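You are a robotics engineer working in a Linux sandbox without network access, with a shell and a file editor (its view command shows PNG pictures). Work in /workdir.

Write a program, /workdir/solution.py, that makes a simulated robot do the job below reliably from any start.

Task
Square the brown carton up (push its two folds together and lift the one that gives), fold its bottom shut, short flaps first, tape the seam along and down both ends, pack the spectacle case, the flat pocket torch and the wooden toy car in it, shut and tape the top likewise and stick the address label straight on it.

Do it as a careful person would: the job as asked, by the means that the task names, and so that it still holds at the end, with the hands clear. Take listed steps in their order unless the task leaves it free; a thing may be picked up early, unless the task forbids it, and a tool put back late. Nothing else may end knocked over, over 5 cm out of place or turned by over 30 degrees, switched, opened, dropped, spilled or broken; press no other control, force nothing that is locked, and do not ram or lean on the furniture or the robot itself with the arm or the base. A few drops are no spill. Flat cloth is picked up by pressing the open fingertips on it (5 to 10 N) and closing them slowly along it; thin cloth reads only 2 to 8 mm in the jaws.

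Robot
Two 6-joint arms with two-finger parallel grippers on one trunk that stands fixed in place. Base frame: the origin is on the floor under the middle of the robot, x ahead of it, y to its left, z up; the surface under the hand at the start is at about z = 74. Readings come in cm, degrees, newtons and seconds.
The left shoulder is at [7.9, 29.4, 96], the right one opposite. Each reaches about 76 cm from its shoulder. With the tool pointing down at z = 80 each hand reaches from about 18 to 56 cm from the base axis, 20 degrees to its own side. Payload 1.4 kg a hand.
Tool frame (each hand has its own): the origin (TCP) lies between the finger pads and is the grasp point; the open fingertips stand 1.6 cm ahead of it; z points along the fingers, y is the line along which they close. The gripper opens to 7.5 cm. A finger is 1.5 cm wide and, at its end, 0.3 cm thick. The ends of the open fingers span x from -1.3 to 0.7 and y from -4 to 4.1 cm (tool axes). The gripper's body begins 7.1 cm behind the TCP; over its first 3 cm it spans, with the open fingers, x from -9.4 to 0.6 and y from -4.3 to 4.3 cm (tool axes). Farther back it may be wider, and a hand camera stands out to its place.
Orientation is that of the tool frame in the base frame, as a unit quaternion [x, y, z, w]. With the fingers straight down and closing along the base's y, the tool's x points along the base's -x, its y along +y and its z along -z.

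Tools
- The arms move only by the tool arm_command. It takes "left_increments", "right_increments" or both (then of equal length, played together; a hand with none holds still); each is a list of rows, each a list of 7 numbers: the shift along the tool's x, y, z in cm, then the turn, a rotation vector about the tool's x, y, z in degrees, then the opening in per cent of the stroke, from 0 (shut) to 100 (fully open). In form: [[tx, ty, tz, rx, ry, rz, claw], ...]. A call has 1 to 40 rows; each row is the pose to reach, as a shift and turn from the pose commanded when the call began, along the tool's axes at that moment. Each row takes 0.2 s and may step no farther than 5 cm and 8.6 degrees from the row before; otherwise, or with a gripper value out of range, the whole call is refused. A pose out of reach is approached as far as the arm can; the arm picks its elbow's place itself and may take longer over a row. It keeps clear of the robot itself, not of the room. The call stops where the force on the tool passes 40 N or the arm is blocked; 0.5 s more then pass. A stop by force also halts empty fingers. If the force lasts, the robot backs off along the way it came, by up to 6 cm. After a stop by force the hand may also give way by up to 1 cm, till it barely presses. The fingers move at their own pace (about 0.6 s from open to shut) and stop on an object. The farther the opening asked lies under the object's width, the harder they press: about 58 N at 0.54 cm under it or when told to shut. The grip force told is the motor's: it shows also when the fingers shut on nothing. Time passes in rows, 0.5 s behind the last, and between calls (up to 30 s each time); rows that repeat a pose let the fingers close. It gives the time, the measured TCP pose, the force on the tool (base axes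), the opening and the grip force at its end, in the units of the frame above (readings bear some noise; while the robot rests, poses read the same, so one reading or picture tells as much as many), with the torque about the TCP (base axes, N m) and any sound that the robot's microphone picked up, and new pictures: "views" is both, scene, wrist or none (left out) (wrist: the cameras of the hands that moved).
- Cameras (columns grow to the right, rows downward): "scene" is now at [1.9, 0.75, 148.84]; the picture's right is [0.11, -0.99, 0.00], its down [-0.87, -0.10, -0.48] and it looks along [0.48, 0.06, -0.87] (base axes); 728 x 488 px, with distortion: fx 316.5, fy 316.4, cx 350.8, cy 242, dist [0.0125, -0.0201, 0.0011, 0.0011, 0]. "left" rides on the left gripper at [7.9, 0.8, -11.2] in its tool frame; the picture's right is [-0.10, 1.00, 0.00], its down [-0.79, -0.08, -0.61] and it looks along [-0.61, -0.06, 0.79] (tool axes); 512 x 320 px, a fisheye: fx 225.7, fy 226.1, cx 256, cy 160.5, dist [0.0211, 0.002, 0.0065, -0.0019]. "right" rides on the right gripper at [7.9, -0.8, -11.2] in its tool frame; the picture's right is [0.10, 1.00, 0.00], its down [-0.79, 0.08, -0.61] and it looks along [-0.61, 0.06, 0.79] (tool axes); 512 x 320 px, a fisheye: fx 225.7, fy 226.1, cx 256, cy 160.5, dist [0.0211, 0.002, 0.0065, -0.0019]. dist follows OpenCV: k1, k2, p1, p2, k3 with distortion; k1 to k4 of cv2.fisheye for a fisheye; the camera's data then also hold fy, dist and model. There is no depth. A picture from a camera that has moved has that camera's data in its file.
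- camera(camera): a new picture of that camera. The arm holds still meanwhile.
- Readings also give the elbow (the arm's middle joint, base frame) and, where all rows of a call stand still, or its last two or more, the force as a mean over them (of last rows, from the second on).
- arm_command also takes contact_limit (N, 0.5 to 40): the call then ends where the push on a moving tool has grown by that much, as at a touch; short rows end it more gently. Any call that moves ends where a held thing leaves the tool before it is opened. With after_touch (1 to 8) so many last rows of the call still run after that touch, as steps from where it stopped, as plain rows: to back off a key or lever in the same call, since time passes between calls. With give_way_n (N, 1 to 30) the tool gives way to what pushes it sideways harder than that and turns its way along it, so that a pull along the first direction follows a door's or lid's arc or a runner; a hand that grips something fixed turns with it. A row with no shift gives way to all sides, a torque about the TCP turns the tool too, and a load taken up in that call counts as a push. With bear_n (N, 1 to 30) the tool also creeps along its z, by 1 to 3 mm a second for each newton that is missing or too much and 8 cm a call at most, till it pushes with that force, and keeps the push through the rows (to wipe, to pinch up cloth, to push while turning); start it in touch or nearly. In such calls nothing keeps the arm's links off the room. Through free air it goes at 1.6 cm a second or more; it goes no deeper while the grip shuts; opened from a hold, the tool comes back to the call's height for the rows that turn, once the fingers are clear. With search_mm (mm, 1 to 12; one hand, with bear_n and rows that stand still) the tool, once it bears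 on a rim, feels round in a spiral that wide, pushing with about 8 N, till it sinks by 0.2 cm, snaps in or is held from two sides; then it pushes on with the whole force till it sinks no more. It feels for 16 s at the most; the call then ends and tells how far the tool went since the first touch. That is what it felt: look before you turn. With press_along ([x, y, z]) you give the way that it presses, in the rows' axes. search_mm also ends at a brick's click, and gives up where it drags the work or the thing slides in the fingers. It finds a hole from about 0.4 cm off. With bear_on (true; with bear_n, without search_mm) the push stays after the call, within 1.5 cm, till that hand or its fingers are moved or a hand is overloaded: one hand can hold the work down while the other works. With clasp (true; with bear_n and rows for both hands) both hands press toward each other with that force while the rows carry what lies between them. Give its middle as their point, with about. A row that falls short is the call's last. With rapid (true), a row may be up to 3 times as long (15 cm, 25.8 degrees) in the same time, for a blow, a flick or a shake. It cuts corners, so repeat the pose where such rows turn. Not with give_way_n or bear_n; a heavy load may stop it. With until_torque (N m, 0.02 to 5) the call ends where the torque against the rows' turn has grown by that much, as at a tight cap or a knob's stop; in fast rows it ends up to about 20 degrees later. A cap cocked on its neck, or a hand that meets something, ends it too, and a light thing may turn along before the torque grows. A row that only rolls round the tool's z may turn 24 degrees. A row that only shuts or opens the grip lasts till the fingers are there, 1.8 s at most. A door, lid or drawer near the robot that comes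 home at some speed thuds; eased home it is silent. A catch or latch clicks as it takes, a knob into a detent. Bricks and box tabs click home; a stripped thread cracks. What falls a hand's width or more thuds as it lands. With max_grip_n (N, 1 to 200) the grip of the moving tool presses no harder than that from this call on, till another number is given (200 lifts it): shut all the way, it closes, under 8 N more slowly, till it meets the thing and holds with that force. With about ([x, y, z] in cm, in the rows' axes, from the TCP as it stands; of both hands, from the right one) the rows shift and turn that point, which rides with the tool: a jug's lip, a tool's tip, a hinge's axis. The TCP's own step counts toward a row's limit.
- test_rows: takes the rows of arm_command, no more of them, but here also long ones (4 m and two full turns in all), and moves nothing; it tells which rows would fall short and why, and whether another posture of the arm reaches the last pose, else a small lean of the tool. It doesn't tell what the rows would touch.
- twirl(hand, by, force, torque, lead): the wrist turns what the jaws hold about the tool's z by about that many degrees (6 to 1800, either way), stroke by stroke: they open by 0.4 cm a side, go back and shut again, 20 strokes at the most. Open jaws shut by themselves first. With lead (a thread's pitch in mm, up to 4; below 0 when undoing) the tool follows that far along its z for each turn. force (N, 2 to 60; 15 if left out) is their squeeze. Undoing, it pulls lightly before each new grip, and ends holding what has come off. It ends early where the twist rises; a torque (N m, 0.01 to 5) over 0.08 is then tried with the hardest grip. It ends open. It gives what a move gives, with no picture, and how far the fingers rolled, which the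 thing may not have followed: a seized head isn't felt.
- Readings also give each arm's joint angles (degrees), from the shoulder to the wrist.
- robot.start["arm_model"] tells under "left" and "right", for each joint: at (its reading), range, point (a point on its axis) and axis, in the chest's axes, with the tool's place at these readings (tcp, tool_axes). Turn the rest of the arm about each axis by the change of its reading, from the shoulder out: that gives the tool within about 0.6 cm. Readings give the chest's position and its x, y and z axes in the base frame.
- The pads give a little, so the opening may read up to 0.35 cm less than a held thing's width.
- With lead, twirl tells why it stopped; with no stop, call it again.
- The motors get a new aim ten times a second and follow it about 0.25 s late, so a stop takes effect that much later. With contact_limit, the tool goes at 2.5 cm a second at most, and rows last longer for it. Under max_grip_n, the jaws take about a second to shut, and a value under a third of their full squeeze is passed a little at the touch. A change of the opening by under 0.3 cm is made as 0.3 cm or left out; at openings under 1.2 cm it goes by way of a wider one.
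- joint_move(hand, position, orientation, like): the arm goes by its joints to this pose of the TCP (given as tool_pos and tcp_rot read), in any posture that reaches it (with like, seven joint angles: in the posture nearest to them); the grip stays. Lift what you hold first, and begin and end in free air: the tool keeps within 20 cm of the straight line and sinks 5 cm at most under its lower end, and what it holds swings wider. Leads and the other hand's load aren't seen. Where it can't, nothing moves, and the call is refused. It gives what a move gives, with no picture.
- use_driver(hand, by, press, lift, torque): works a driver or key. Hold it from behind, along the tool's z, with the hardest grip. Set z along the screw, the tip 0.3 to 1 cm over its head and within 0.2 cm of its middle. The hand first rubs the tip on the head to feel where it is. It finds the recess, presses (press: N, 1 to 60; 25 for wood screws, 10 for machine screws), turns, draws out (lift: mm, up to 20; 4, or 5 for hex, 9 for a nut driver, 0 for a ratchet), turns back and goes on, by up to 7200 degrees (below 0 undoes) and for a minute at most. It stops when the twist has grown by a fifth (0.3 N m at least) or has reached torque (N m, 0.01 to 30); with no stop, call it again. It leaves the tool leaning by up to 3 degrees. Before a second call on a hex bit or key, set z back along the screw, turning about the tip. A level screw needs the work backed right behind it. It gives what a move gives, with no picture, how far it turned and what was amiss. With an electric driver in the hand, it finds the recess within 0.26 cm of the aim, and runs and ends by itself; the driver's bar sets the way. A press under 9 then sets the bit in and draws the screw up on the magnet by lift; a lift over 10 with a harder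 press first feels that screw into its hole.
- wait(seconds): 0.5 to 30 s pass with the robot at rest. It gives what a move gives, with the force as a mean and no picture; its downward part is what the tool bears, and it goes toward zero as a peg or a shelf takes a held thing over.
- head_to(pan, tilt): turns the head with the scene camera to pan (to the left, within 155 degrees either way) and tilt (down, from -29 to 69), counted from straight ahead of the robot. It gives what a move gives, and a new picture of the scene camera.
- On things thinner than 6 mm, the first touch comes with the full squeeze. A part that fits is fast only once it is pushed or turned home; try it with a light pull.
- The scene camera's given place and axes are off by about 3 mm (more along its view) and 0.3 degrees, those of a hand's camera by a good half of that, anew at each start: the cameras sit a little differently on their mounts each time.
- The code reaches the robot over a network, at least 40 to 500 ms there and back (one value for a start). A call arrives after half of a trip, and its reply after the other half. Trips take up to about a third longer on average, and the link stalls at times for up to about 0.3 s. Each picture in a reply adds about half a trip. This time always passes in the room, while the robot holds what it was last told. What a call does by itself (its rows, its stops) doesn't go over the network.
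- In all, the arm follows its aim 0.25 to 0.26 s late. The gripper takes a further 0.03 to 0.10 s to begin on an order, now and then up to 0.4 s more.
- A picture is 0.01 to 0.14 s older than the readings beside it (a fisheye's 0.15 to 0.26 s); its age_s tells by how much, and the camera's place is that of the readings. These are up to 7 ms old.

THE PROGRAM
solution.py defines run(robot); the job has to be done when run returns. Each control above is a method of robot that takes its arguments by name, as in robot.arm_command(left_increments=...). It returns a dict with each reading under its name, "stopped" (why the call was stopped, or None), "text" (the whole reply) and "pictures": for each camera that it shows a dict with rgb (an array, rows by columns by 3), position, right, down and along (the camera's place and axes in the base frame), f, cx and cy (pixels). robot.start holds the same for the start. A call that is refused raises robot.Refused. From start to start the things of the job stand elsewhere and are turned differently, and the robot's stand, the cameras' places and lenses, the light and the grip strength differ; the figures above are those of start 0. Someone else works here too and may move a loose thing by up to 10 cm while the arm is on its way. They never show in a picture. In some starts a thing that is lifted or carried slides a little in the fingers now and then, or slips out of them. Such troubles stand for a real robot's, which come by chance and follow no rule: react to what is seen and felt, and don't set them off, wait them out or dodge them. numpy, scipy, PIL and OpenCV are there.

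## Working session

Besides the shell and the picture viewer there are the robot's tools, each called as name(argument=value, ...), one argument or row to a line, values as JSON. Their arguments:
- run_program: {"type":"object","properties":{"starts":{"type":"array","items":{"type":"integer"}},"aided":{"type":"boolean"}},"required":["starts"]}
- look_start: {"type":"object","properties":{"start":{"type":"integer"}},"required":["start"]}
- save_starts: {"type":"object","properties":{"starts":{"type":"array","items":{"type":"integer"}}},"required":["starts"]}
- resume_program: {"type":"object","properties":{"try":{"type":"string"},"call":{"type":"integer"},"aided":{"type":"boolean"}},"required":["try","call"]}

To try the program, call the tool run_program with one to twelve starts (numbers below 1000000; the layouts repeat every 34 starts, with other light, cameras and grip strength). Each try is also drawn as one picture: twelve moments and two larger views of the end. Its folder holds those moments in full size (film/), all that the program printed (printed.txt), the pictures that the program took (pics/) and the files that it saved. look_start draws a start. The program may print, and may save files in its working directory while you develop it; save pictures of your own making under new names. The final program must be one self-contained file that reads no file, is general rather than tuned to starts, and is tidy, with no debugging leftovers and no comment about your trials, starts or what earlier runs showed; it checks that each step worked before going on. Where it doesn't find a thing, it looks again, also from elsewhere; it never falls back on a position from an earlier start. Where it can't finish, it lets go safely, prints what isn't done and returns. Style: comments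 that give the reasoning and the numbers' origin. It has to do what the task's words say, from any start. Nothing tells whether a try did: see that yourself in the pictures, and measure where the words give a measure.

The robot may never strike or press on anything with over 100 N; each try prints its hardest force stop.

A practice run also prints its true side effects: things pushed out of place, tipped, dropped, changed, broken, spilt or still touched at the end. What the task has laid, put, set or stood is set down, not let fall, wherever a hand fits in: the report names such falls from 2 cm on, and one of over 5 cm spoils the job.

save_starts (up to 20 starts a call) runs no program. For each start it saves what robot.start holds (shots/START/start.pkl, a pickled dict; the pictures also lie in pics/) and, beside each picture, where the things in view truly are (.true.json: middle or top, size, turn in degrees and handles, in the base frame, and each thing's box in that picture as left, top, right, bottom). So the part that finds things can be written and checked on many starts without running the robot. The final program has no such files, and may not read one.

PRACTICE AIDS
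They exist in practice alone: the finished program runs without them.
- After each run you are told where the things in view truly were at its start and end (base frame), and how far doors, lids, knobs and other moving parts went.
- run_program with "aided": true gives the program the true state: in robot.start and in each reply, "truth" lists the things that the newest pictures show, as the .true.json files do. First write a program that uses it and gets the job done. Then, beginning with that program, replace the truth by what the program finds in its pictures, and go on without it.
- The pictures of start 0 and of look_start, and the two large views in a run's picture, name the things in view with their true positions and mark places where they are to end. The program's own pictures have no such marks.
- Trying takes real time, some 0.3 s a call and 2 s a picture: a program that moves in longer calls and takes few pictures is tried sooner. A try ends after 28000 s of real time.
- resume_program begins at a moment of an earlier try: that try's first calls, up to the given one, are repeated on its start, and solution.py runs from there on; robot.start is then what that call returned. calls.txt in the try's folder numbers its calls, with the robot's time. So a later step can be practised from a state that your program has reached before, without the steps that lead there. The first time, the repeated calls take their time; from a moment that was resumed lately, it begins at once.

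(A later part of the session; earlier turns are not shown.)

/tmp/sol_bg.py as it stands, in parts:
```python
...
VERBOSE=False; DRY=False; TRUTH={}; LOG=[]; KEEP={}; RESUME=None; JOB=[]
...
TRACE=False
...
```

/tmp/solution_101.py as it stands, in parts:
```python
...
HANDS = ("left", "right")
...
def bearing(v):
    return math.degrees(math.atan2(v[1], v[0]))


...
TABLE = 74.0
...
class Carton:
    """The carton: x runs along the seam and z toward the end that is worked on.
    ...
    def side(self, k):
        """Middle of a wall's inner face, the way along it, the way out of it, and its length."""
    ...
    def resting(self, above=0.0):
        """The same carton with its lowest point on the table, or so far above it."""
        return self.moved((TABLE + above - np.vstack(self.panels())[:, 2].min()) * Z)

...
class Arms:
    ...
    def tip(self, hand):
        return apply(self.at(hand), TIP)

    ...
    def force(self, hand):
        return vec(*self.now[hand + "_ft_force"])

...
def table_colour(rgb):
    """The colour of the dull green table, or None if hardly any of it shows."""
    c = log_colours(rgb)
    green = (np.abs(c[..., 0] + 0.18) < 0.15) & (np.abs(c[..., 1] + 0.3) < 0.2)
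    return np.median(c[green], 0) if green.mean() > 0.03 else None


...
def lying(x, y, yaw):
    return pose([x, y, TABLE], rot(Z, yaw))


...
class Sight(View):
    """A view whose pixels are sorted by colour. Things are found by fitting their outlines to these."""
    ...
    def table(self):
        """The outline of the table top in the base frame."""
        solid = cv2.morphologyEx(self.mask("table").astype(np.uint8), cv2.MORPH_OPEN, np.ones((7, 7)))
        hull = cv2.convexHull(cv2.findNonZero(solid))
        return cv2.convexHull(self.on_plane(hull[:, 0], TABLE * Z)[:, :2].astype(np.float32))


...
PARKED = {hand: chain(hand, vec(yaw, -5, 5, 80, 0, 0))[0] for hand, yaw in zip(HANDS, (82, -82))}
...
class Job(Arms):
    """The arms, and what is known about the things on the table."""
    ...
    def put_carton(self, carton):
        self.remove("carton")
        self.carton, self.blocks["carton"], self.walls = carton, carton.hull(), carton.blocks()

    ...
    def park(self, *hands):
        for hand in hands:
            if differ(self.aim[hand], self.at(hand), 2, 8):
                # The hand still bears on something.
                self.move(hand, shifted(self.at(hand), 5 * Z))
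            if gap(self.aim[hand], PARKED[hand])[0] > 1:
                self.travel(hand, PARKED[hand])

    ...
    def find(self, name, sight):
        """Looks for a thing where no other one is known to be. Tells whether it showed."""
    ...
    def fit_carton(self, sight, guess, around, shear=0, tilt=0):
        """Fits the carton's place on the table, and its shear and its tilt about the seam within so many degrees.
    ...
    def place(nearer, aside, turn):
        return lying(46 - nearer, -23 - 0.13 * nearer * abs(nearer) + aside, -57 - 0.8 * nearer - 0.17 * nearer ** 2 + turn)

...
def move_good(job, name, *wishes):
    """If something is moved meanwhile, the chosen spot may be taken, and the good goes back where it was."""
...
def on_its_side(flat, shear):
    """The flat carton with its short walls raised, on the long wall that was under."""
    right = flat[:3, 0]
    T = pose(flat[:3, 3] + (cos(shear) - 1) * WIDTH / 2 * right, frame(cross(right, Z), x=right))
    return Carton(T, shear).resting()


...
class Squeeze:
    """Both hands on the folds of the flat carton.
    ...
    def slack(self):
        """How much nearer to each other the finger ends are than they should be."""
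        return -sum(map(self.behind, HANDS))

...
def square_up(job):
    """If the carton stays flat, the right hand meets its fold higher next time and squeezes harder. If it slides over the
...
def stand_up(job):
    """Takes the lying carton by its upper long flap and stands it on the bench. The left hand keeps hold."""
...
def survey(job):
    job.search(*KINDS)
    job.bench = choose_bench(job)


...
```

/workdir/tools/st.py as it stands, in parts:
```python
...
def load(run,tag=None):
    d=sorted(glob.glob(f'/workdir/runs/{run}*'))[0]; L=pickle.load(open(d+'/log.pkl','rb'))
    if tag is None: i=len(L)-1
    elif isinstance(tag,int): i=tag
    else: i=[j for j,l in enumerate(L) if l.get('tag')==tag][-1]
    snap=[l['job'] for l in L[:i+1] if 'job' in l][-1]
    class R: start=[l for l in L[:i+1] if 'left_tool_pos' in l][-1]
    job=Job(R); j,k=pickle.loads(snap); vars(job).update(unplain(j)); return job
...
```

View /tmp/m277.png

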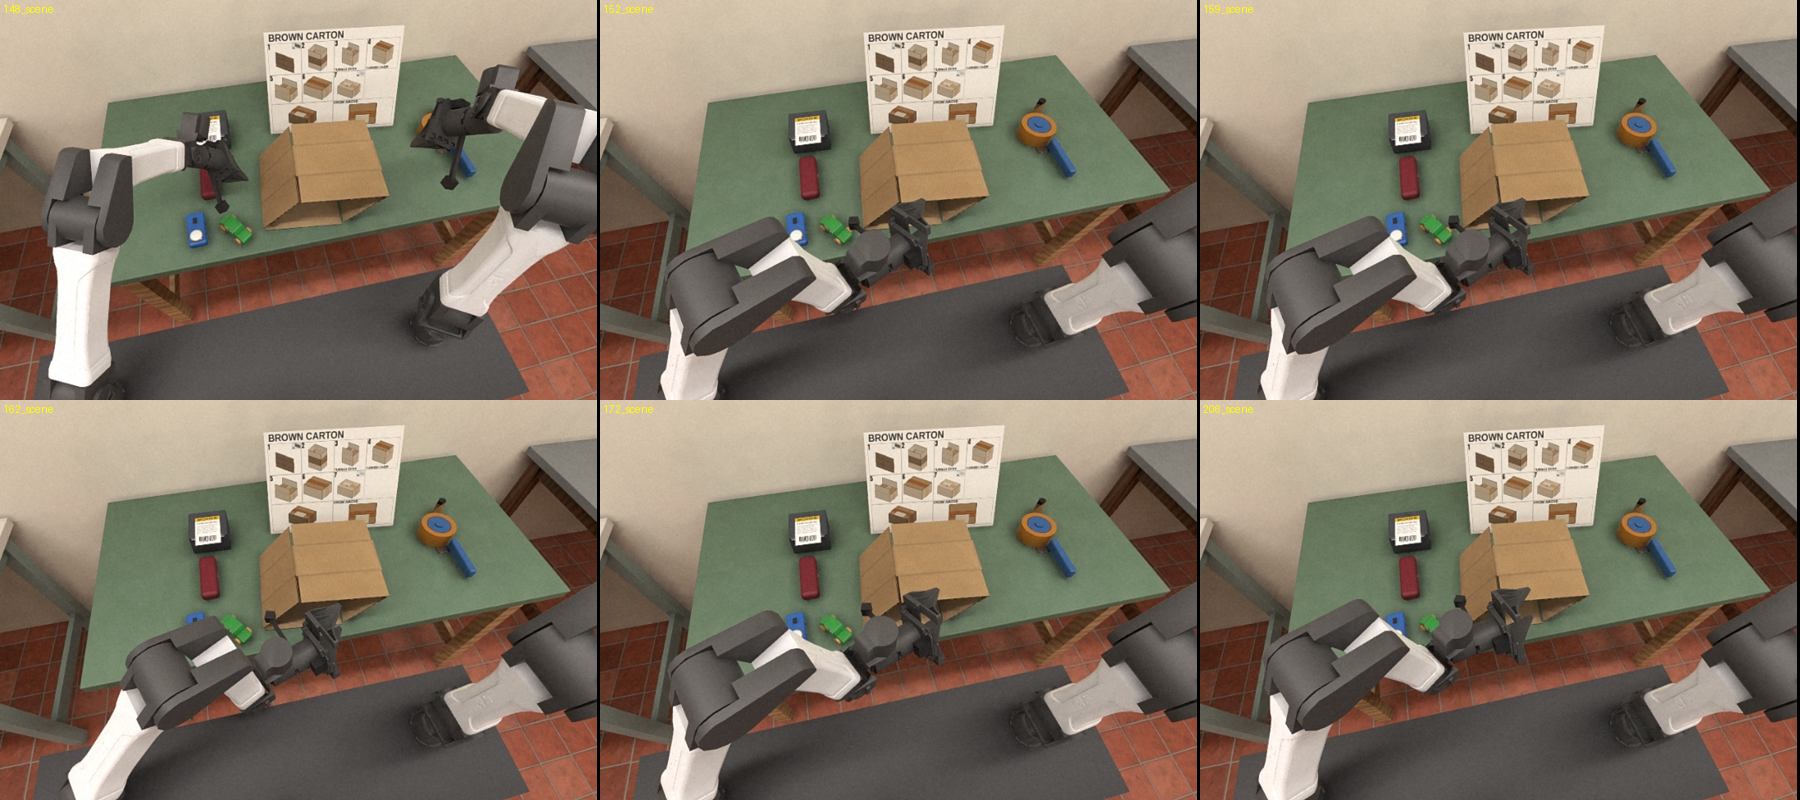

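View /tmp/m.png

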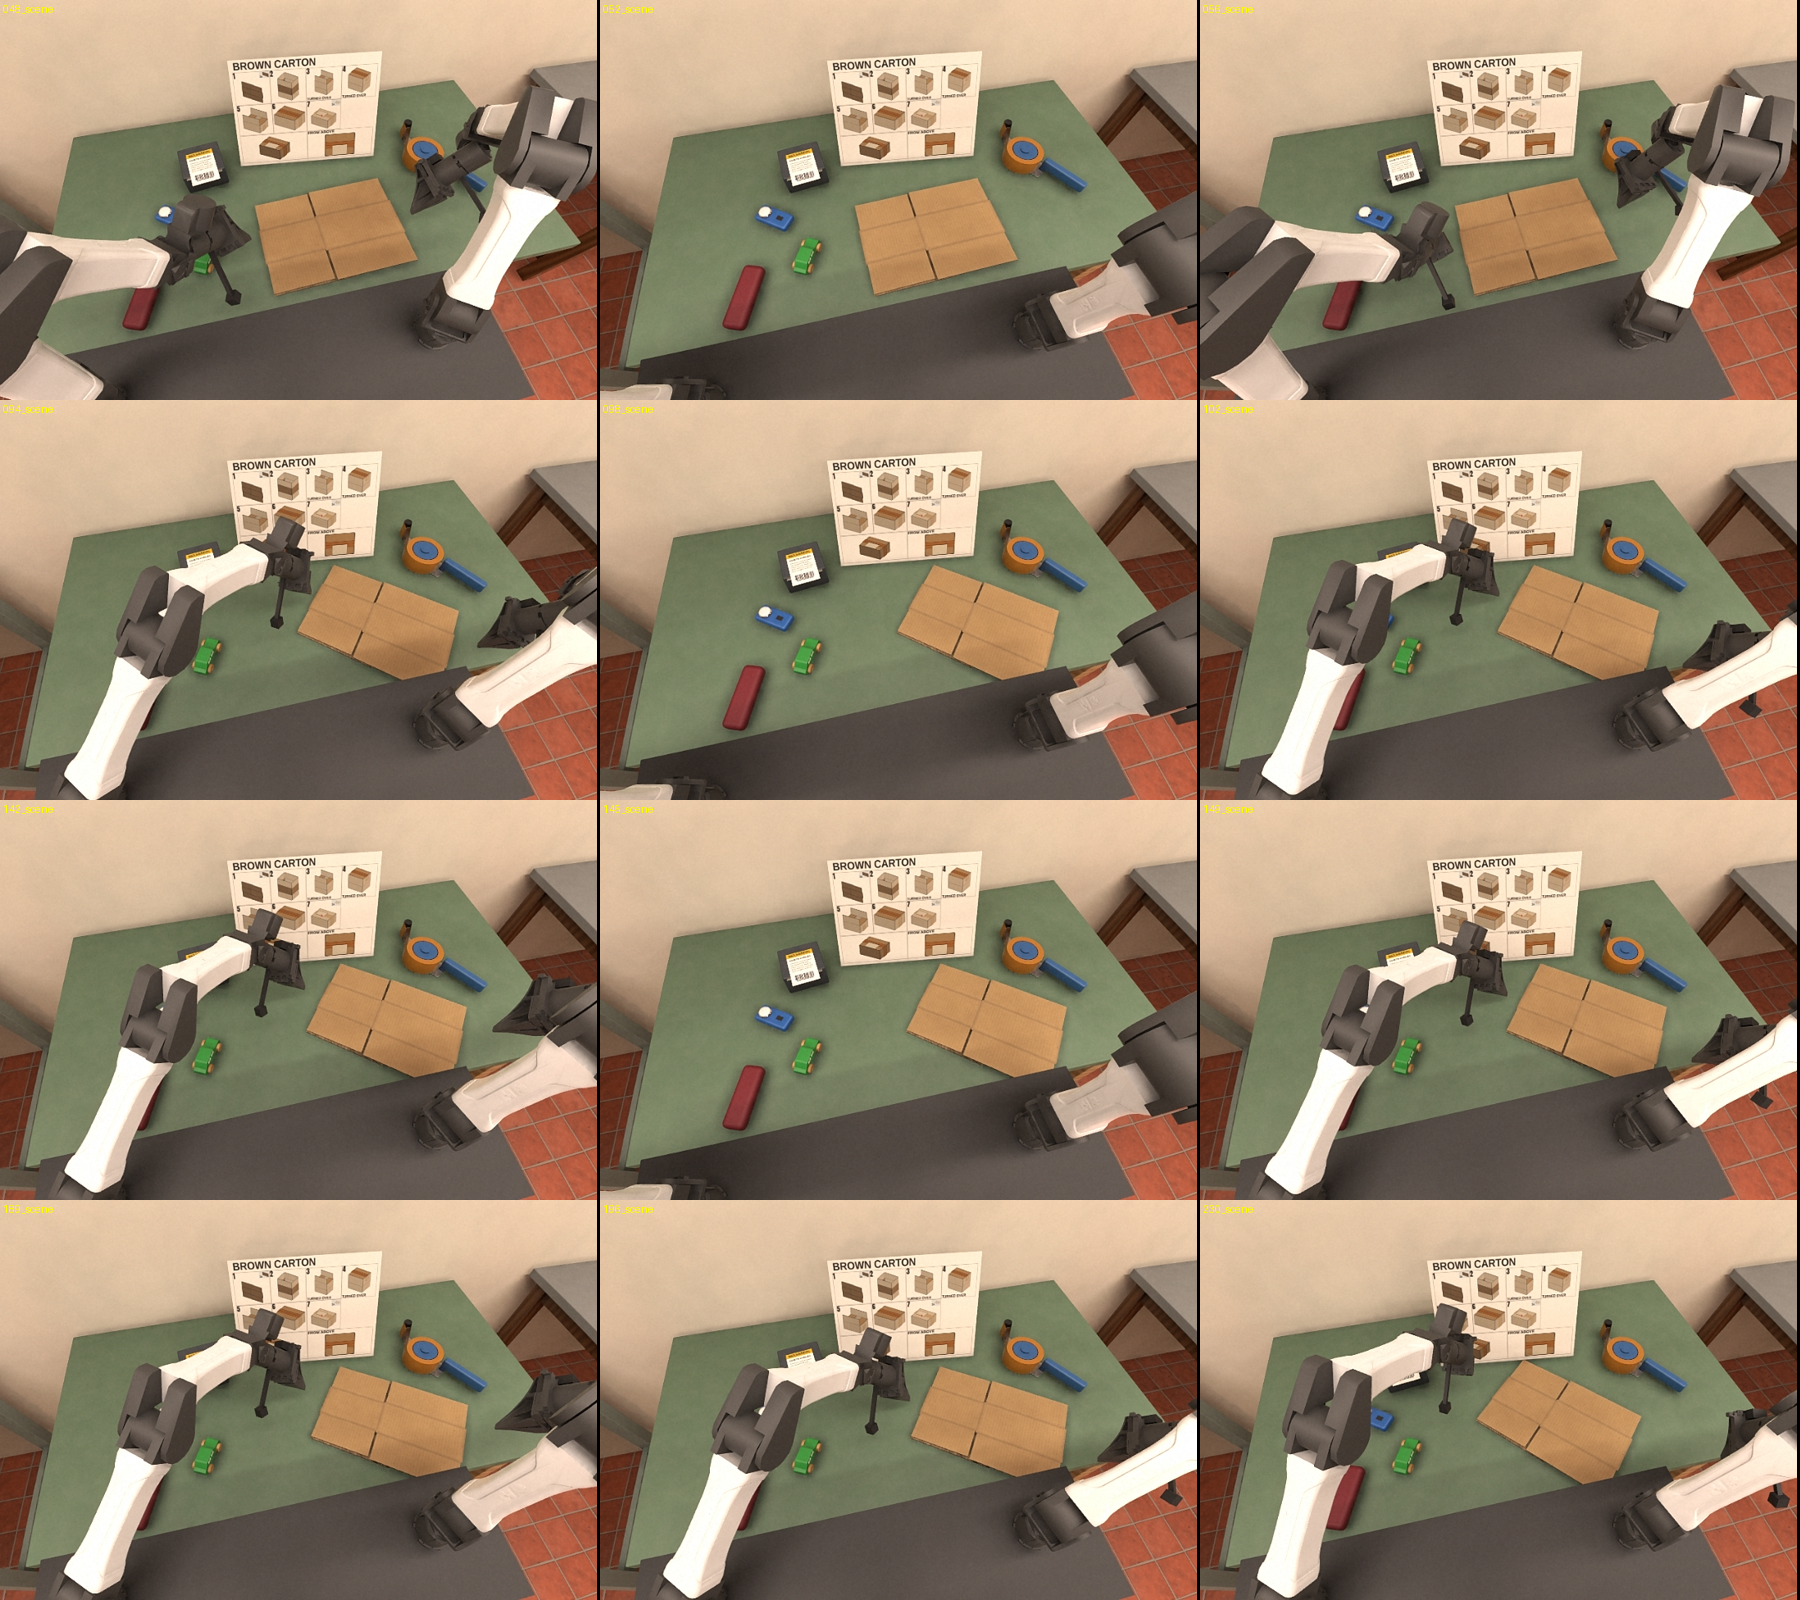

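```bash
cd /workdir && cat src/e40.py src/dbg.py | head -120; cat src/model.py | sed -n '/^class Carton/,$p' | head -120; cat runs/101_start277/pics/152_scene.json | head -c 1500; sed -n 1,60p tools/dry.py
```

```text
def main(job):
    global TRACE; TRACE=1; KEEP['label']=1
    do_job(job); mark('done')

import pickle, json, time, os, sys, itertools, traceback
np.set_printoptions(precision=1, suppress=True, linewidth=170)
VERBOSE=False; DRY=False; TRUTH={}; LOG=[]; KEEP={}; RESUME=None; JOB=[]
def snapshot(s): return pickle.dumps(({k:v for k,v in vars(s).items() if k not in('robot','now')},KEEP)) if False else pickle.dumps((plain({k:v for k,v in vars(s).items() if k not in('robot','now','random')}),plain(KEEP)))
def plain(v):
    if isinstance(v,Block): return ('#B',v.T,v.half*2)
    if isinstance(v,Carton): return ('#C',v.T,v.shear,v.upper,v.lower)
    if isinstance(v,dict): return {k:plain(x) for k,x in v.items()}
    if isinstance(v,list): return [plain(x) for x in v]
    return v
def unplain(v):
    if isinstance(v,tuple) and v and isinstance(v[0],str) and v[0] in('#B','#C'): return (Block if v[0]=='#B' else Carton)(*v[1:])
    if isinstance(v,dict): return {k:unplain(x) for k,x in v.items()}
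    if isinstance(v,list): return [unplain(x) for x in v]
    return v
_note=Arms.note
def note(s,r):
    if r.get('truth') and (r.get('pictures') or {}).get('scene') is not None:
        for k in [k for k,v in TRUTH.items() if 'now' in v]: del TRUTH[k]
    for t in r.get('truth') or []: TRUTH[t['name'].replace('brown carton ','')]=t
    LOG.append({k:v for k,v in r.items() if k!='pictures'})
    if 'heard:' in r.get('text',''):
        heard=r['text'].split('heard:')[1].split('\n')[0].strip()
        if heard.replace('rip','').strip(', ') not in('','nothing'): print('   heard',len(LOG)-1,heard[:60])
    return _note(s,r)
Arms.note=note
def mark(tag):
    s=JOB[0]; LOG[-1]['job']=snapshot(s); LOG[-1]['known']=dict(TRUTH); LOG[-1]['tag']=tag
    print(f"== {tag} #{len(LOG)-1} t{s.now['t']:.0f} cpu{time.process_time():.0f}")
_play=Arms.play
def play(s,paths,**k):
    for h,p in paths.items():
        m=min(solve(h,T)[1] for T in p)
        if m<-1: print('  !! margin',len(LOG),h,round(m,1),solve(h,min(p,key=lambda T:solve(h,T)[1]))[0].round(),[f.name for f in traceback.extract_stack() if f.name not in('play','glide','move','jaws','follow','travel','settle')][-1])
    try: _play(s,paths,**k)
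    finally:
        r=s.now; LOG[-1]['job']=snapshot(s)
        notes=[l for l in r['text'].split('\n') if l and not any(l.startswith(w) for w in('t:','left_','right_','chest','head pan','left joints allow','right joints allow','stops so far','heard'))]
        for h,p in paths.items():
            M=s.at(h); LOG[-1][h+'_cmd']=p[-1]
            if VERBOSE or r['stopped'] or notes: print(f"#{len(LOG)-1} t{r['t']:.0f} {h[0]}",M[:3,3].round(1),'e',(M[:3,3]-p[-1][:3,3]).round(1),round(gap(M,p[-1])[1]),'F',s.force(h).round(),'w',s.width(h),(r['stopped'] or '')[:90],' | '.join(notes)[:140])
Arms.play=play
_init=Job.__init__
def init(s,robot):
    _init(s,robot); JOB[:]=[s]
    if RESUME:
        import base64,zlib
        R=pickle.loads(zlib.decompress(base64.b64decode(RESUME))); TRUTH.update(R['truth'])
        j,k=pickle.loads(R['job']); vars(s).update(unplain(j)); KEEP.update(unplain(k))
    LOG[-1].update(job=snapshot(s),known=dict(TRUTH))
Job.__init__=init
WHY={}
def why(s,hand,way,opening=None,skip=(),work=None,mates=None,**k):
    out=[]; held=len(s.load[hand])
    for i,(T,w) in enumerate(zip(way,np.broadcast_to(opening,len(way)))):
        q,m=solve(hand,T); j=np.minimum(q-Q_LO,Q_HI-q); out.append((m/5,i,'q%d=%d'%(j.argmin(),q[j.argmin()]) if j.min()<=m+1e-6 else 'reach'))
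        b=s.shape(hand,q,w); rest=np.delete(b[held:],FINGER_ENDS,0); ids=np.delete(np.arange(len(b)-held),FINGER_ENDS)
        for n,ks in s.blocks.items():
            if n not in skip: out.append((room(b,ks),i,n))
        out.append((own_room(hand,b),i,'own')); out.append((2.5*((rest[:,2]-rest[:,3]).min()-TABLE),i,'table'))
        for n,blk in enumerate(work[i] if work else()):
            d=blk.distance(rest[:,:3])-rest[:,3]; out.append((2.5*d.min(),i,'work%d/ball%d'%(n,ids[d.argmin()])))
        if mates: out.append((between(b,mates[i]),i,'mate'))
    return '%s %s@%d=%.1f'%(hand[0],*min(out)[:0:-1],min(out)[0])
_choose=Arms.choose
def choose(s,hand,make,choices,cost=None,enough=3.0,**k):
    p=_choose(s,hand,make,choices,cost,enough,**k)
    if p.way: WHY[id(p.way)]=(p.way,why(s,hand,p.way,**k))
    return p
Arms.choose=choose
_feasible=feasible
def feasible(plan,what,least=-3.0):
    ways=plan.way.values() if isinstance(plan.way,dict) else [plan.way]
    if isinstance(plan.way,np.ndarray): return (print('  plan',round(float(plan.score),1),what,'()',plan.choice[0],plan.way[:2,3]) if VERBOSE or DRY or plan.score<0 or KEEP.get('plans') else 0) or _feasible(plan,what,least)
    if VERBOSE or DRY or plan.score<0 or KEEP.get('plans'): print('  plan',round(float(plan.score),1),what,tuple(plan.choice.values()) if isinstance(plan.choice,dict) else plan.choice,*[WHY.get(id(w),'--')[1] for w in ways])
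    return _feasible(plan,what,least)
def state(tag=''):
    t=TRUTH; c=t.get('brown carton',{})
    g=lambda k:round(t[k]['now']) if k in t else '-'
    if c: print('   TRUTH',tag,c.get('centre'),c.get('yaw'),c.get('tilt'),'walls',*[g(k+' wall') for k in('left','back','right')],'bot',*[g(k+' bottom flap') for k in('left','right','front','back')],'top',*[g(k+' top flap') for k in('left','right','front','back')])
def see(job,tag=''):
    if not DRY: job.look(); state(tag)
_see=Job.see_carton
def see_carton(s,guess,*a,**k):
    K=_see(s,guess,*a,**k); c=TRUTH.get('brown carton')
    if K is None: print('   carton not seen')
    elif c:
        e=min([K.side(i)[0]+.17*K.side(i)[2]-c['centre'] for i in(1,3)],key=np.linalg.norm); w=[TRUTH[n]['now'] for n in('left wall','right wall') if n in TRUTH]
        print('   seen',K.middle,round(bearing(K.seam)),round(K.shear),'moved',(K.middle-guess.middle)[:2],'err',e,round(wrap(bearing(K.seam)-c['yaw'],180)),'true shear',w[:1],'tilt',c['tilt'])
    return K
Job.see_carton=see_carton
def traced(f,n):
    def g(job,*a,**k):
        r=f(job,*a,**k)
        if KEEP.get('plans'): see(job)
        mark('moved '+a[0] if n.startswith('move_') else n+' '+a[0] if n=='pack_good' else n); return r
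    return g
for _n in 'slide_to bend_short_flap iron_short_flap spread_near_flap hold_short_flaps bend_long_flap iron_long_flaps draw_tape move_good move_gun slide_carton square_up stand_up set_square shut_end tape_seam lay_over turn_over pack_good take_label lay_label stick_label press_long_flaps spread_long_flaps take_stock return_gun survey'.split():
    if _n in globals(): globals()[_n]=traced(globals()[_n],_n)
STEPS=[(w,globals()[f.__name__]) for w,f in STEPS]
TRACE=False
def true_roller(job,seam):
    if DRY or TRACE<2: return ''
    job.look(); g=TRUTH.get('blue tape gun'); G=job.at('right')@inv(TAPING_GRIP); d=vec(*g['centre'])-apply(G,[-14.15,5,0]); return vec(d@seam.way,d@cross(seam.way,Z),d[2])
def true_label(job):
    l,c=TRUTH.get('address label'),TRUTH.get('brown carton')
    return l and c and 'true yaw %.0f'%wrap(l['yaw']-c['yaw'],90)+' tilt %d z'%l['tilt']+str(l.get('foot_top_z'))
def dry_patch():
    _dn=draw_nearer; globals()['draw_nearer']=lambda job,n:(_dn(job,n),job.put(n,shifted(job.places[n],-9*outward('right',job.places[n]))))
    def roller(s,job):
        p=(job.aim['right']@inv(s.grip))[:3,3]-s.top; a,z=p@s.way,p[2]
        f=sys._getframe(1).f_locals.get('stages',[(0,3)])[-1]; a,z=f[0],f[1]
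        return (END,-1,0) if a>END-.5 and z>0 else (a+2*(a<-10),1.2,0) if z>1.1 else (END*np.sign(a),z,0)
    Arms.press=lambda s,h,T,f:s.move(h,T); Seam.centre=lambda *a:0; Squeeze.slack=lambda s:0 if s.outside['left']==2.2 else -1.2; Seam.roller=roller; _d=draw_tape; Sight0=type('S',(),dict(mask=lambda s,*a:np.zeros((2,2),bool),draw=lambda s,*a:np.ones((2,2)))); _l=Job.look; Job.look=lambda s,*a,**k:(_l(s,*a,**k),Sight0())[1]
    Job.review=lambda s,sight:True; globals().update(see_which=lambda job,*g:job.put_carton(g[1]) or job.park(*HANDS),flap_left_up=lambda job:0,flaps_ahead=lambda job:job.carton,seam_gapes=lambda job:False,see_label=lambda job,place:place); globals().update(shows_inside=lambda job,name:True,tape_shows=lambda job:True,draw_tape=lambda job:_d(job) or True)
def where(e):
class Carton:
    """The carton: x runs along the seam and z toward the end that is worked on.

    Its sides are counted round z from +x on, so that 0 and 2 are the short ones. The flaps' angles
    are 0 when open and 90 when shut; None stands for an end that is taped or of no interest.
    """

    def __init__(self, T, shear=90, upper=(0, 0, 0, 0), lower=(0, 0, 0, 0)):
        self.T, self.shear, self.upper, self.lower = T, shear, upper, lower
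        self.middle, self.seam, self.axis = T[:3, 3], T[:3, 0], T[:3, 2]
        self.across = rot(self.axis, shear) @ self.seam
        # It shears easily till a short flap has been down between the walls.
        self.soft = upper is not None and lower is not None and upper[0] < 48

    def but(self, **changes):
        return Carton(**{**dict(T=self.T, shear=self.shear, upper=self.upper, lower=self.lower), **changes})

    def side(self, k):
        """Middle of a wall's inner face, the way along it, the way out of it, and its length."""
        sign = 1 if k < 2 else -1
        if k % 2:
            p, along, length = self.across * WIDTH / 2, -self.seam, LENGTH
        else:
            p, along, length = self.seam * LENGTH / 2, self.across, WIDTH
        return self.middle + sign * p, sign * along, sign * cross(along, self.axis), length

    def flap(self, k, angle, end=1):
        """Middle of a flap's crease, the way from there to its edge, and the way out of its outer face."""
        p, _, out, _ = self.side(k)
        up = end * self.axis
        crease = p + up * (HEIGHT / 2 - (0 if k % 2 else 0.4))
        return crease, up * cos(angle) - out * sin(angle), out * cos(angle) + up * sin(angle)

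    def hinge(self, k, angle=None):
        """The frame of an upper flap: x runs along its crease, z from there toward its edge."""
        crease, edge, face = self.flap(k, self.upper[k] if angle is None else angle)
        return pose(crease + CARD / 2 * face, frame(edge, x=self.side(k)[1]))

    def folded(self, k, angle):
        return self.but(upper=(*self.upper[:k], angle, *self.upper[k + 1:]))

    def on_flap(self, k, angle, reach, along=0.0, above=0.0):
        """A point on or above the outer face of an upper flap."""
        crease, edge, face = self.flap(k, angle)
        return crease + reach * edge + along * self.side(k)[1] + (CARD + above) * face

    def blocks(self, held=None):
        """The walls and the open flaps, without an upper flap that is held."""
        found = []
        for k in range(4):
            p, along, out, length = self.side(k)
            found.append(Block(pose(p + out * CARD / 2, frame(out, x=along)), (length, HEIGHT, CARD)))
            for end, angles in ((1, self.upper), (-1, self.lower)):
                if angles is not None and (end, k) != (1, held):
                    crease, edge, face = self.flap(k, angles[k], end)
                    middle = crease + edge * FLAP / 2 + face * CARD / 2
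                    found.append(Block(pose(middle, frame(face, x=along)), (length, FLAP, CARD)))
        return found

    def panels(self):
        """The corners of each wall, open flap and shut end."""
        found = []
        for k in range(4):
            p, along, out, length = self.side(k)
            ends = np.outer((-1, 1), along * length / 2)
            found.append(np.vstack([p + out * CARD + ends + e * self.axis * HEIGHT / 2 for e in (1, -1)]))
            for end, angles in ((1, self.upper), (-1, self.lower)):
                if angles is not None:
                    crease, edge, face = self.flap(k, angles[k], end)
                    found.append(np.vstack([crease + face * CARD + ends * 0.97 + r * edge for r in (0, FLAP)]))
        walls = np.vstack(found[::len(found) // 4])
        for end, angles in ((1, self.upper), (-1, self.lower)):
            if angles is None:
                found.append(walls[end * (walls - self.middle) @ self.axis > 0] + end * CARD * self.axis)
        return found

    def moved(self, shift=0 * Z, yaw=0.0):
        return self.but(T=shifted(turned(self.T, Z, yaw, self.middle), shift))

    def resting(self, above=0.0):
        """The same carton with its lowest point on the table, or so far above it."""
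        return self.moved((TABLE + above - np.vstack(self.panels())[:, 2].min()) * Z)

    def hull(self):
        """Solid blocks round the body and round the flaps of each end, for moves through free air."""
        found = [Block(self.T, (LENGTH + 2 * CARD + WIDTH * abs(cos(self.shear)), WIDTH + 2 * CARD, HEIGHT))]
        for end, angles in ((1, self.upper), (-1, self.lower)):
            if angles is not None:
                height = FLAP * max(0.05, max(cos(a) for a in angles))
                wider = 2 * FLAP * max(0, sin(-min(angles)))
                size = (2 * found[0].half[0] + wider, 2 * found[0].half[1] + wider, height)
                found.append(Block(self.T @ pose([0, 0, end * (HEIGHT + height) / 2]), size))
        return found
{"position": [2.13, -1.43, 149.18], "right": [-0.2071, -0.9783, 0.0], "down": [-0.8305, 0.1758, -0.5285], "along": [0.517, -0.1095, -0.8489], "f": 369.3, "cx": 350.8, "cy": 242.0, "fy": 369.2, "dist": [0.0125, -0.0201, 0.0011, 0.0011, 0], "model": "radial", "age_s": 0.032}# offline run of solution.py with a perfect robot and perception: ./py tools/dry.py [-v] layouts...
import sys,pickle,glob,os,copy,time,io,contextlib,numpy as np
from scipy.spatial.transform import Rotation as Rot
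F=pickle.load(open('/workdir/view/found.pkl','rb')); src=open('/workdir/solution.py').read()
st0=pickle.load(open(glob.glob('/workdir/runs/040_start0/log.pkl')[0],'rb'))[0]
NAMES={'carton':'brown carton','tape gun':'blue tape gun','leaflet':'carton leaflet','label':'address label'}
def one(n):
    g={}; exec(src,g); g['DRY']=True; g['VERBOSE']='-vv' in sys.argv
    class R:
        class Refused(Exception): pass
        def __init__(s): s.s={k:v for k,v in st0.items() if k not in('pictures','truth')}; s.s['text']=''; s.s['stopped']=None; s.start=dict(s.s); s.calls=0; s.shut={}
        def arm_command(s,**k):
            job=g['JOB'][0]; s.calls+=1
            for h in('left','right'):
                rows=k.get(h+'_increments')
                if rows:
                    r=rows[-1]; T=job.aim[h]@g['pose'](r[:3],g['from_rotvec'](r[3:6])); m=len(rows); last=np.eye(4)
                    for row in rows:
                        M=g['pose'](row[:3],g['from_rotvec'](row[3:6])); d,a=g['gap'](last,M); last=M; assert d<=5 and a<=8.6,(d,a)
                    s.s[h+'_tool_pos']=list(T[:3,3]); s.s[h+'_tcp_rot']=list(Rot.from_matrix(T[:3,:3]).as_quat())
                    f=sys._getframe(); w=0.0
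                    while f:
                        if f.f_code.co_name=='take': w=sum(f.f_locals['widths'])/2
                        if f.f_code.co_name=='take_label': w=.03
                        if f.f_code.co_name=='grasp_flap': w=.3
                        f=f.f_back
                    s.s[h+'_grip_width']=r[6]*.075 if r[6] else (s.s[h+'_grip_width'] if s.shut.get(h) else w); s.shut[h]=not r[6]
            s.s['t']+=m*.2+.8; return dict(s.s)
        def __getattr__(s,n): return lambda **k:dict(s.s)
    J=g['Job']; slid=[]; _sl=g['slide_carton']
    g['slide_carton']=lambda job,goal:(_sl(job,goal),slid.append(goal))
    def look(s,*a,**k): s.outline=F[n]['outline']; s.robot.calls+=1
    def find(s,name,sight):
        if name not in s.places: s.put(name,slid[-1] if name=='carton' and slid else F[n][NAMES.get(name,name)])
        return True
    def see_carton(s,guess,*a,**k):
        if k.get('shear')==23:
            if not opened: return None
            guess=g['on_its_side'](s.places['carton'],46)
        s.put_carton(guess); return guess
    opened=[]; _oc=g['open_carton']; g['open_carton']=lambda job,goal,*a:(opened.append((job.places['carton'],goal)),_oc(job,goal,*a))
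    J.look,J.find,J.see_carton=look,find,see_carton
    if 'dry_patch' in g: g['dry_patch']()
    r=R(); out=io.StringIO(); t=time.time()
    with contextlib.redirect_stdout(out): g['run'](r)
    lines=out.getvalue().split('\n')
    if not any(a.startswith('-v') for a in sys.argv):
        lim=float(os.environ.get('LIM',0.3))
        lines=[l for l in lines if l.startswith(('FAILED','  !!')) or l.startswith('  plan') and float(l.split()[1])<lim]
    b=g['JOB'][0].bench
    return f"{n}: t{r.s['t']:.0f} calls {r.calls} cpu {time.time()-t:.0f} bench {b[0,3]:.0f} {b[1,3]:.0f} {g['bearing'](b[:3,0]):.0f} moves {out.getvalue().count('== moved')}"+''.join(f" slid {T[0,3]:.0f} {T[1,3]:.0f} {g['bearing'](T[:3,0]):.0f}" for T in slid)+''.join(' open %d %d %d'%(A[0,3],A[1,3],g['bearing'](A[:3,0]))+(' -> %d %d %d'%(B[0,3],B[1,3],g['bearing'](B[:3,0])) if g['differ'](A,B,.1,1) else '') for A,B in opened)+''.join('\n   '+l.strip()[:170] for l in lines if l.strip())
os.chdir('/tmp')
ns=[int(a) for a in sys.argv[1:] if a[0]!='-'] or range(34)
from multiprocessing import Pool
import re,collections
agg=collections.OrderedDict(); heads=[]
with Pool(2) as p:
    for n,o in zip(ns,p.imap(one,ns)):
        if any(a.startswith('-v') for a in sys.argv): print(o,flush=True); continue
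        L=o.split('\n'); heads.append(re.sub(r' calls \d+| bench| t\d+','',L[0]))
```

```bash
cd /workdir && cat > src/e57.py <<'E'
def main(job):
    global TRACE; TRACE=1; KEEP['plans']=1
    survey(job)
    if abs(job.places['carton'][0,3]-47)<2 and abs(job.places['carton'][1,3]+22)<4 and abs(job.places['flat pocket torch'][0,3]-54)<3:
        global VERBOSE; VERBOSE=True
        name='flat pocket torch'
        job.put_carton(Carton(job.bench,lower=None).resting())
        _r=job.rate
        try: move_good(job,name,lambda place: place[0,3]<42, 0.3)
        except Failed as e: print('FAILED',e)
        return
    if job.places['carton'][0,3]>45:
        square_up(job); job.park('right'); VERBOSE=True
        try: stand_up(job)
        except Failed as e: print('FAILED',e)
        return
    _h=Squeeze.level
    def level(s,force,share=1.0):
        _h(s,force,share)
        if force: print('     lvl',len(LOG)-1,round(force),'ang',s.angle,'slack %.1f'%s.slack(),*['%s z%.2f F%s'%(h[0],job.tip(h)[2]-TABLE,job.force(h).round()) for h in HANDS])
    Squeeze.level=level
    try: square_up(job)
    except Failed as e: print('FAILED',e)
E
./build e57; python3 - <<'E'
import sys; sys.path.insert(0,'/workdir'); 
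import importlib.util
exec(open('/tmp/solution_101.py').read())
import json; from PIL import Image
def sight(d,n):
    j=json.load(open(f'/workdir/runs/{d}/pics/{n}.json')); j['rgb']=np.array(Image.open(f'/workdir/runs/{d}/pics/{n}.png').convert('RGB'))
    return Sight(j,table_colour(j['rgb']))
import pickle
s=sight('101_start277','202_scene')
F=pickle.load(open('/workdir/view/found.pkl','rb'))
print(F[5].keys())
st0=pickle.load(open('/workdir/runs/040_start0/log.pkl','rb'))[0]
class R: start=st0
job=Job(R); job.aim=dict(PARKED); job.at=lambda h:PARKED[h]
job.outline=s.table()
for n in ('leaflet','label'): print(n,job.find(n,s),job.places[n][:3,3])
K=job.fit_carton(s,on_its_side(lying(52,-20,-94),40),1.5,23)
print(K.middle,bearing(K.seam),K.shear,[K.side(i)[0]+.17*K.side(i)[2] for i in (1,3)])
im=s.rgb.copy() if hasattr(s,'rgb') else None
E
```

```text
dict_keys(['outline', 'brown carton', 'blue tape gun', 'spectacle case', 'wooden toy car', 'flat pocket torch', 'carton leaflet', 'address label'])
leaflet True [ 55.9052699  -26.09040107  74.        ]
label True [72.6532865   8.78337135 81.5       ]Traceback (most recent call last):
  File "<stdin>", line 18, in <module>
AttributeError: 'NoneType' object has no attribute 'middle'
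```

run_program(
  starts=[275,277,281],
  aided=true,
)

```text
start 275: the program ran to its end; ended at 89 s after 50 calls; force stops 4, the hardest at 54 N; side effects: none; picture: runs/102_start275/film.png
truly, at the start (base frame, cm): brown carton middle [47.0, -17.0, 74.2], turned -90.0 degrees; spectacle case middle [41.6, 19.4, 75.7], turned -20.0 degrees; brown carton inside top [42.5, -17.0, 82.3], turned -90.0 degrees; flat pocket torch middle [54.1, 8.8, 75.5], turned -91.0 degrees; wooden toy car middle [31.1, 7.2, 75.9], turned 86.0 degrees; address label middle [66.5, 8.0, 81.5], turned -90.0 degrees; brown carton left bottom flap middle [38.3, -14.0, 74.8], turned to 0.0 degrees (shut 90.0, open 0.0); brown carton front bottom flap middle [37.9, -17.0, 74.2], turned to 0.0 degrees (shut 90.0, open 0.0); brown carton left wall middle [47.0, -14.0, 74.8], turned to 2.0 degrees (shut 90.0, open 0.0); brown carton back bottom flap middle [37.9, -33.0, 75.1], turned to 0.0 degrees (shut 90.0, open 0.0); brown carton back wall middle [47.0, -33.0, 75.1], turned to 178.0 degrees (shut 90.0, open 0.0); brown carton left top flap middle [55.7, -14.0, 74.8], turned to 0.0 degrees (shut 90.0, open 0.0); brown carton front top flap middle [56.1, -17.0, 74.2], turned to 0.0 degrees (shut 90.0, open 0.0); brown carton back top flap middle [56.1, -33.0, 75.1], turned to 0.0 degrees (shut 90.0, open 0.0)
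truly, at the end (base frame, cm): brown carton middle [47.0, -17.0, 74.2], turned -90.0 degrees; spectacle case middle [41.6, 19.4, 75.7], turned -20.0 degrees; flat pocket torch middle [58.9, 8.4, 75.5], turned -97.0 degrees; wooden toy car middle [31.1, 7.2, 75.9], turned 86.0 degrees; address label middle [66.5, 8.0, 81.5], turned -90.0 degrees; label feeder middle [69.1, 8.0, 77.7], turned -90.0 degrees; brown carton left top flap middle [55.7, -14.0, 74.8], turned to 0.0 degrees (shut 90.0, open 0.0); brown carton left wall middle [47.0, -14.0, 74.8], turned to 2.0 degrees (shut 90.0, open 0.0); brown carton front top flap middle [56.1, -17.0, 74.2], turned to 0.0 degrees (shut 90.0, open 0.0); brown carton back top flap middle [56.1, -33.0, 75.1], turned to 0.0 degrees (shut 90.0, open 0.0); brown carton back wall middle [47.0, -33.0, 75.1], turned to 178.0 degrees (shut 90.0, open 0.0)
truly, parts that move: brown carton left bottom flap turns from 90 (shut) to 0 (open) degrees: 0 at the start, 0 to 0 on the way, 0 at the end; brown carton front bottom flap turns from 90 (shut) to 0 (open) degrees: 0 at the start, 0 to 0 on the way, 0 at the end; brown carton left wall turns from 90 (shut) to 0 (open) degrees: 2 at the start, 2 to 2 on the way, 2 at the end; brown carton back bottom flap turns from 90 (shut) to 0 (open) degrees: 0 at the start, 0 to 0 on the way, 0 at the end; brown carton back wall turns from 90 (shut) to 0 (open) degrees: 178 at the start, 178 to 178 on the way, 178 at the end; brown carton left top flap turns from 90 (shut) to 0 (open) degrees: 0 at the start, 0 to 0 on the way, 0 at the end; brown carton front top flap turns from 90 (shut) to 0 (open) degrees: 0 at the start, 0 to 0 on the way, 0 at the end; brown carton back top flap turns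 from 90 (shut) to 0 (open) degrees: 0 at the start, 0 to 0 on the way, 0 at the end

start 277: the program ran to its end; ended at 331 s after 182 calls; force stops 0; side effects: none; picture: runs/102_start277/film.png
truly, at the start (base frame, cm): spectacle case middle [55.2, 6.1, 75.7], turned -89.0 degrees; brown carton inside top [47.4, -16.9, 82.3], turned -87.0 degrees; flat pocket torch middle [75.2, -2.9, 75.5], turned 169.0 degrees; wooden toy car middle [41.9, 2.9, 75.9], turned 164.0 degrees; address label middle [73.0, 8.7, 81.5], turned -92.0 degrees; brown carton back bottom flap middle [43.7, -33.2, 75.1], turned to 0.0 degrees (shut 90.0, open 0.0); brown carton front bottom flap middle [42.7, -17.2, 74.2], turned to 0.0 degrees (shut 90.0, open 0.0); brown carton left bottom flap middle [42.9, -14.2, 74.8], turned to 0.0 degrees (shut 90.0, open 0.0); brown carton back wall middle [52.8, -32.6, 75.1], turned to 178.0 degrees (shut 90.0, open 0.0); brown carton left wall middle [51.6, -13.7, 74.8], turned to 2.0 degrees (shut 90.0, open 0.0); brown carton back top flap middle [61.9, -32.1, 75.1], turned to 0.0 degrees (shut 90.0, open 0.0); brown carton front top flap middle [60.9, -16.1, 74.2], turned to 0.0 degrees (shut 90.0, open 0.0); brown carton left top flap middle [60.4, -13.1, 74.8], turned to 0.0 degrees (shut 90.0, open 0.0)
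truly, at the end (base frame, cm): brown carton middle [51.5, -15.4, 74.2], turned -97.0 degrees; spectacle case middle [59.6, 11.1, 75.7], turned -3.0 degrees; brown carton inside top [47.1, -14.8, 82.3], turned -97.0 degrees; wooden toy car middle [40.3, 4.6, 75.9], turned -148.0 degrees; brown carton back bottom flap middle [41.2, -24.2, 87.1], turned to -0.4 degrees (shut 90.0, open 0.0); brown carton left bottom flap middle [43.5, -8.2, 80.7], turned to 0.0 degrees (shut 90.0, open 0.0); brown carton back wall middle [50.3, -25.3, 87.0], turned to 128.7 degrees (shut 90.0, open 0.0); brown carton right bottom flap middle [40.9, -30.3, 80.5], turned to -0.0 degrees (shut 90.0, open 0.0); brown carton front bottom flap middle [42.4, -14.3, 74.2], turned to 0.2 degrees (shut 90.0, open 0.0); brown carton left wall middle [52.2, -9.3, 80.7], turned to 51.3 degrees (shut 90.0, open 0.0); brown carton right wall middle [49.6, -31.4, 80.5], turned to 51.3 degrees (shut 90.0, open 0.0); brown carton back top flap middle [59.4, -26.4, 87.0], turned to 0.0 degrees (shut 90.0, open 0.0); brown carton left top flap middle [60.9, -10.3, 80.7], turned to 0.0 degrees (shut 90.0, open 0.0); brown carton front top flap middle [60.6, -16.5, 74.2], turned to 0.7 degrees (shut 90.0, open 0.0)
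truly, parts that move: brown carton back bottom flap turns from 90 (shut) to 0 (open) degrees: 0 at the start, -0.4 to 0 on the way, -0.4 at the end; brown carton front bottom flap turns from 90 (shut) to 0 (open) degrees: 0 at the start, 0 to 0.2 on the way, 0.2 at the end; brown carton left bottom flap turns from 90 (shut) to 0 (open) degrees: 0 at the start, 0 to 0 on the way, 0 at the end; brown carton back wall turns from 90 (shut) to 0 (open) degrees: 178 at the start, 73.5 to 178 on the way, 128.7 at the end; brown carton left wall turns from 90 (shut) to 0 (open) degrees: 2 at the start, 2 to 106.5 on the way, 51.3 at the end; brown carton back top flap turns from 90 (shut) to 0 (open) degrees: 0 at the start, 0 to 0 on the way, 0 at the end; brown carton front top flap turns from 90 (shut) to 0 (open) degrees: 0 at the start, 0 to 0.7 on the way, 0.7 at the end; brown carton left top flap turns from 90 (shut) to 0 (open) degrees: 0 at the start, 0 to 0 on the way, 0 at the end

start 281: the program ran to its end; ended at 398 s after 177 calls; force stops 0; side effects: lost carton back bottom is still touched; picture: runs/102_start281/film.png
truly, at the start (base frame, cm): brown carton middle [34.7, -10.1, 74.2], turned -88.0 degrees; spectacle case middle [27.8, 28.4, 75.7], turned 161.0 degrees; brown carton inside top [30.3, -10.3, 82.3], turned -88.0 degrees; flat pocket torch middle [48.2, 21.3, 75.5], turned 55.0 degrees; wooden toy car middle [35.1, 13.2, 75.9], turned -26.0 degrees; address label middle [59.4, 11.4, 81.5], turned -82.0 degrees; brown carton left bottom flap middle [25.9, -7.4, 74.8], turned to 0.0 degrees (shut 90.0, open 0.0); brown carton front bottom flap middle [25.6, -10.4, 74.2], turned to 0.0 degrees (shut 90.0,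 open 0.0); brown carton left wall middle [34.6, -7.1, 74.8], turned to 2.0 degrees (shut 90.0, open 0.0); brown carton left top flap middle [43.4, -6.8, 74.8], turned to 0.0 degrees (shut 90.0, open 0.0); brown carton back bottom flap middle [26.2, -26.4, 75.1], turned to 0.0 degrees (shut 90.0, open 0.0); brown carton front top flap middle [43.9, -9.8, 74.2], turned to 0.0 degrees (shut 90.0, open 0.0); brown carton back wall middle [35.3, -26.1, 75.1], turned to 178.0 degrees (shut 90.0, open 0.0); label feeder middle [62.0, 11.8, 77.7], turned -82.0 degrees; brown carton back top flap middle [44.4, -25.8, 75.1], turned to 0.0 degrees (shut 90.0, open 0.0)
truly, at the end (base frame, cm): brown carton middle [38.3, -29.6, 75.8], turned -122.0 degrees; spectacle case middle [27.8, 28.4, 75.7], turned 161.0 degrees; brown carton inside top [35.5, -27.8, 84.5], turned -122.0 degrees; flat pocket torch middle [48.2, 21.3, 75.5], turned 55.0 degrees; wooden toy car middle [35.1, 13.2, 75.9], turned -26.0 degrees; address label middle [59.4, 11.4, 81.5], turned -82.0 degrees; brown carton left wall middle [40.9, -26.4, 79.9], turned to 28.8 degrees (shut 90.0, open 0.0); brown carton right wall middle [29.1, -45.2, 79.6], turned to 28.8 degrees (shut 90.0, open 0.0); brown carton left bottom flap middle [33.6, -21.8, 81.1], turned to -0.1 degrees (shut 90.0, open 0.0); brown carton right bottom flap middle [21.8, -40.6, 80.8], turned to -0.0 degrees (shut 90.0, open 0.0); brown carton back wall middle [31.8, -42.0, 83.8], turned to 151.2 degrees (shut 90.0, open 0.0); brown carton back bottom flap middle [24.1, -37.3, 85.1], turned to -1.5 degrees (shut 90.0, open 0.0); brown carton left top flap middle [48.3, -31.0, 78.8], turned to -1.1 degrees (shut 90.0, open 0.0); brown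 carton front bottom flap middle [30.6, -24.8, 77.1], turned to 0.9 degrees (shut 90.0, open 0.0); brown carton back top flap middle [39.4, -46.8, 82.5], turned to 0.1 degrees (shut 90.0, open 0.0); brown carton front top flap middle [45.9, -34.4, 74.6], turned to 1.4 degrees (shut 90.0, open 0.0)
truly, parts that move: brown carton left bottom flap turns from 90 (shut) to 0 (open) degrees: 0 at the start, -1 to 0.1 on the way, -0.1 at the end; brown carton front bottom flap turns from 90 (shut) to 0 (open) degrees: 0 at the start, 0 to 2 on the way, 0.9 at the end; brown carton left wall turns from 90 (shut) to 0 (open) degrees: 2 at the start, 2 to 41.9 on the way, 28.8 at the end; brown carton left top flap turns from 90 (shut) to 0 (open) degrees: 0 at the start, -1.1 to 0.1 on the way, -1.1 at the end; brown carton back bottom flap turns from 90 (shut) to 0 (open) degrees: 0 at the start, -1.5 to 4.8 on the way, -1.5 at the end; brown carton front top flap turns from 90 (shut) to 0 (open) degrees: 0 at the start, 0 to 1.4 on the way, 1.4 at the end; brown carton back wall turns from 90 (shut) to 0 (open) degrees: 178 at the start, 138.1 to 178 on the way, 151.2 at the end; brown carton back top flap turns from 90 (shut) to 0 (open) degrees: 0 at the start, -0.1 to 0.1 on the way, 0.1 at the end
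```

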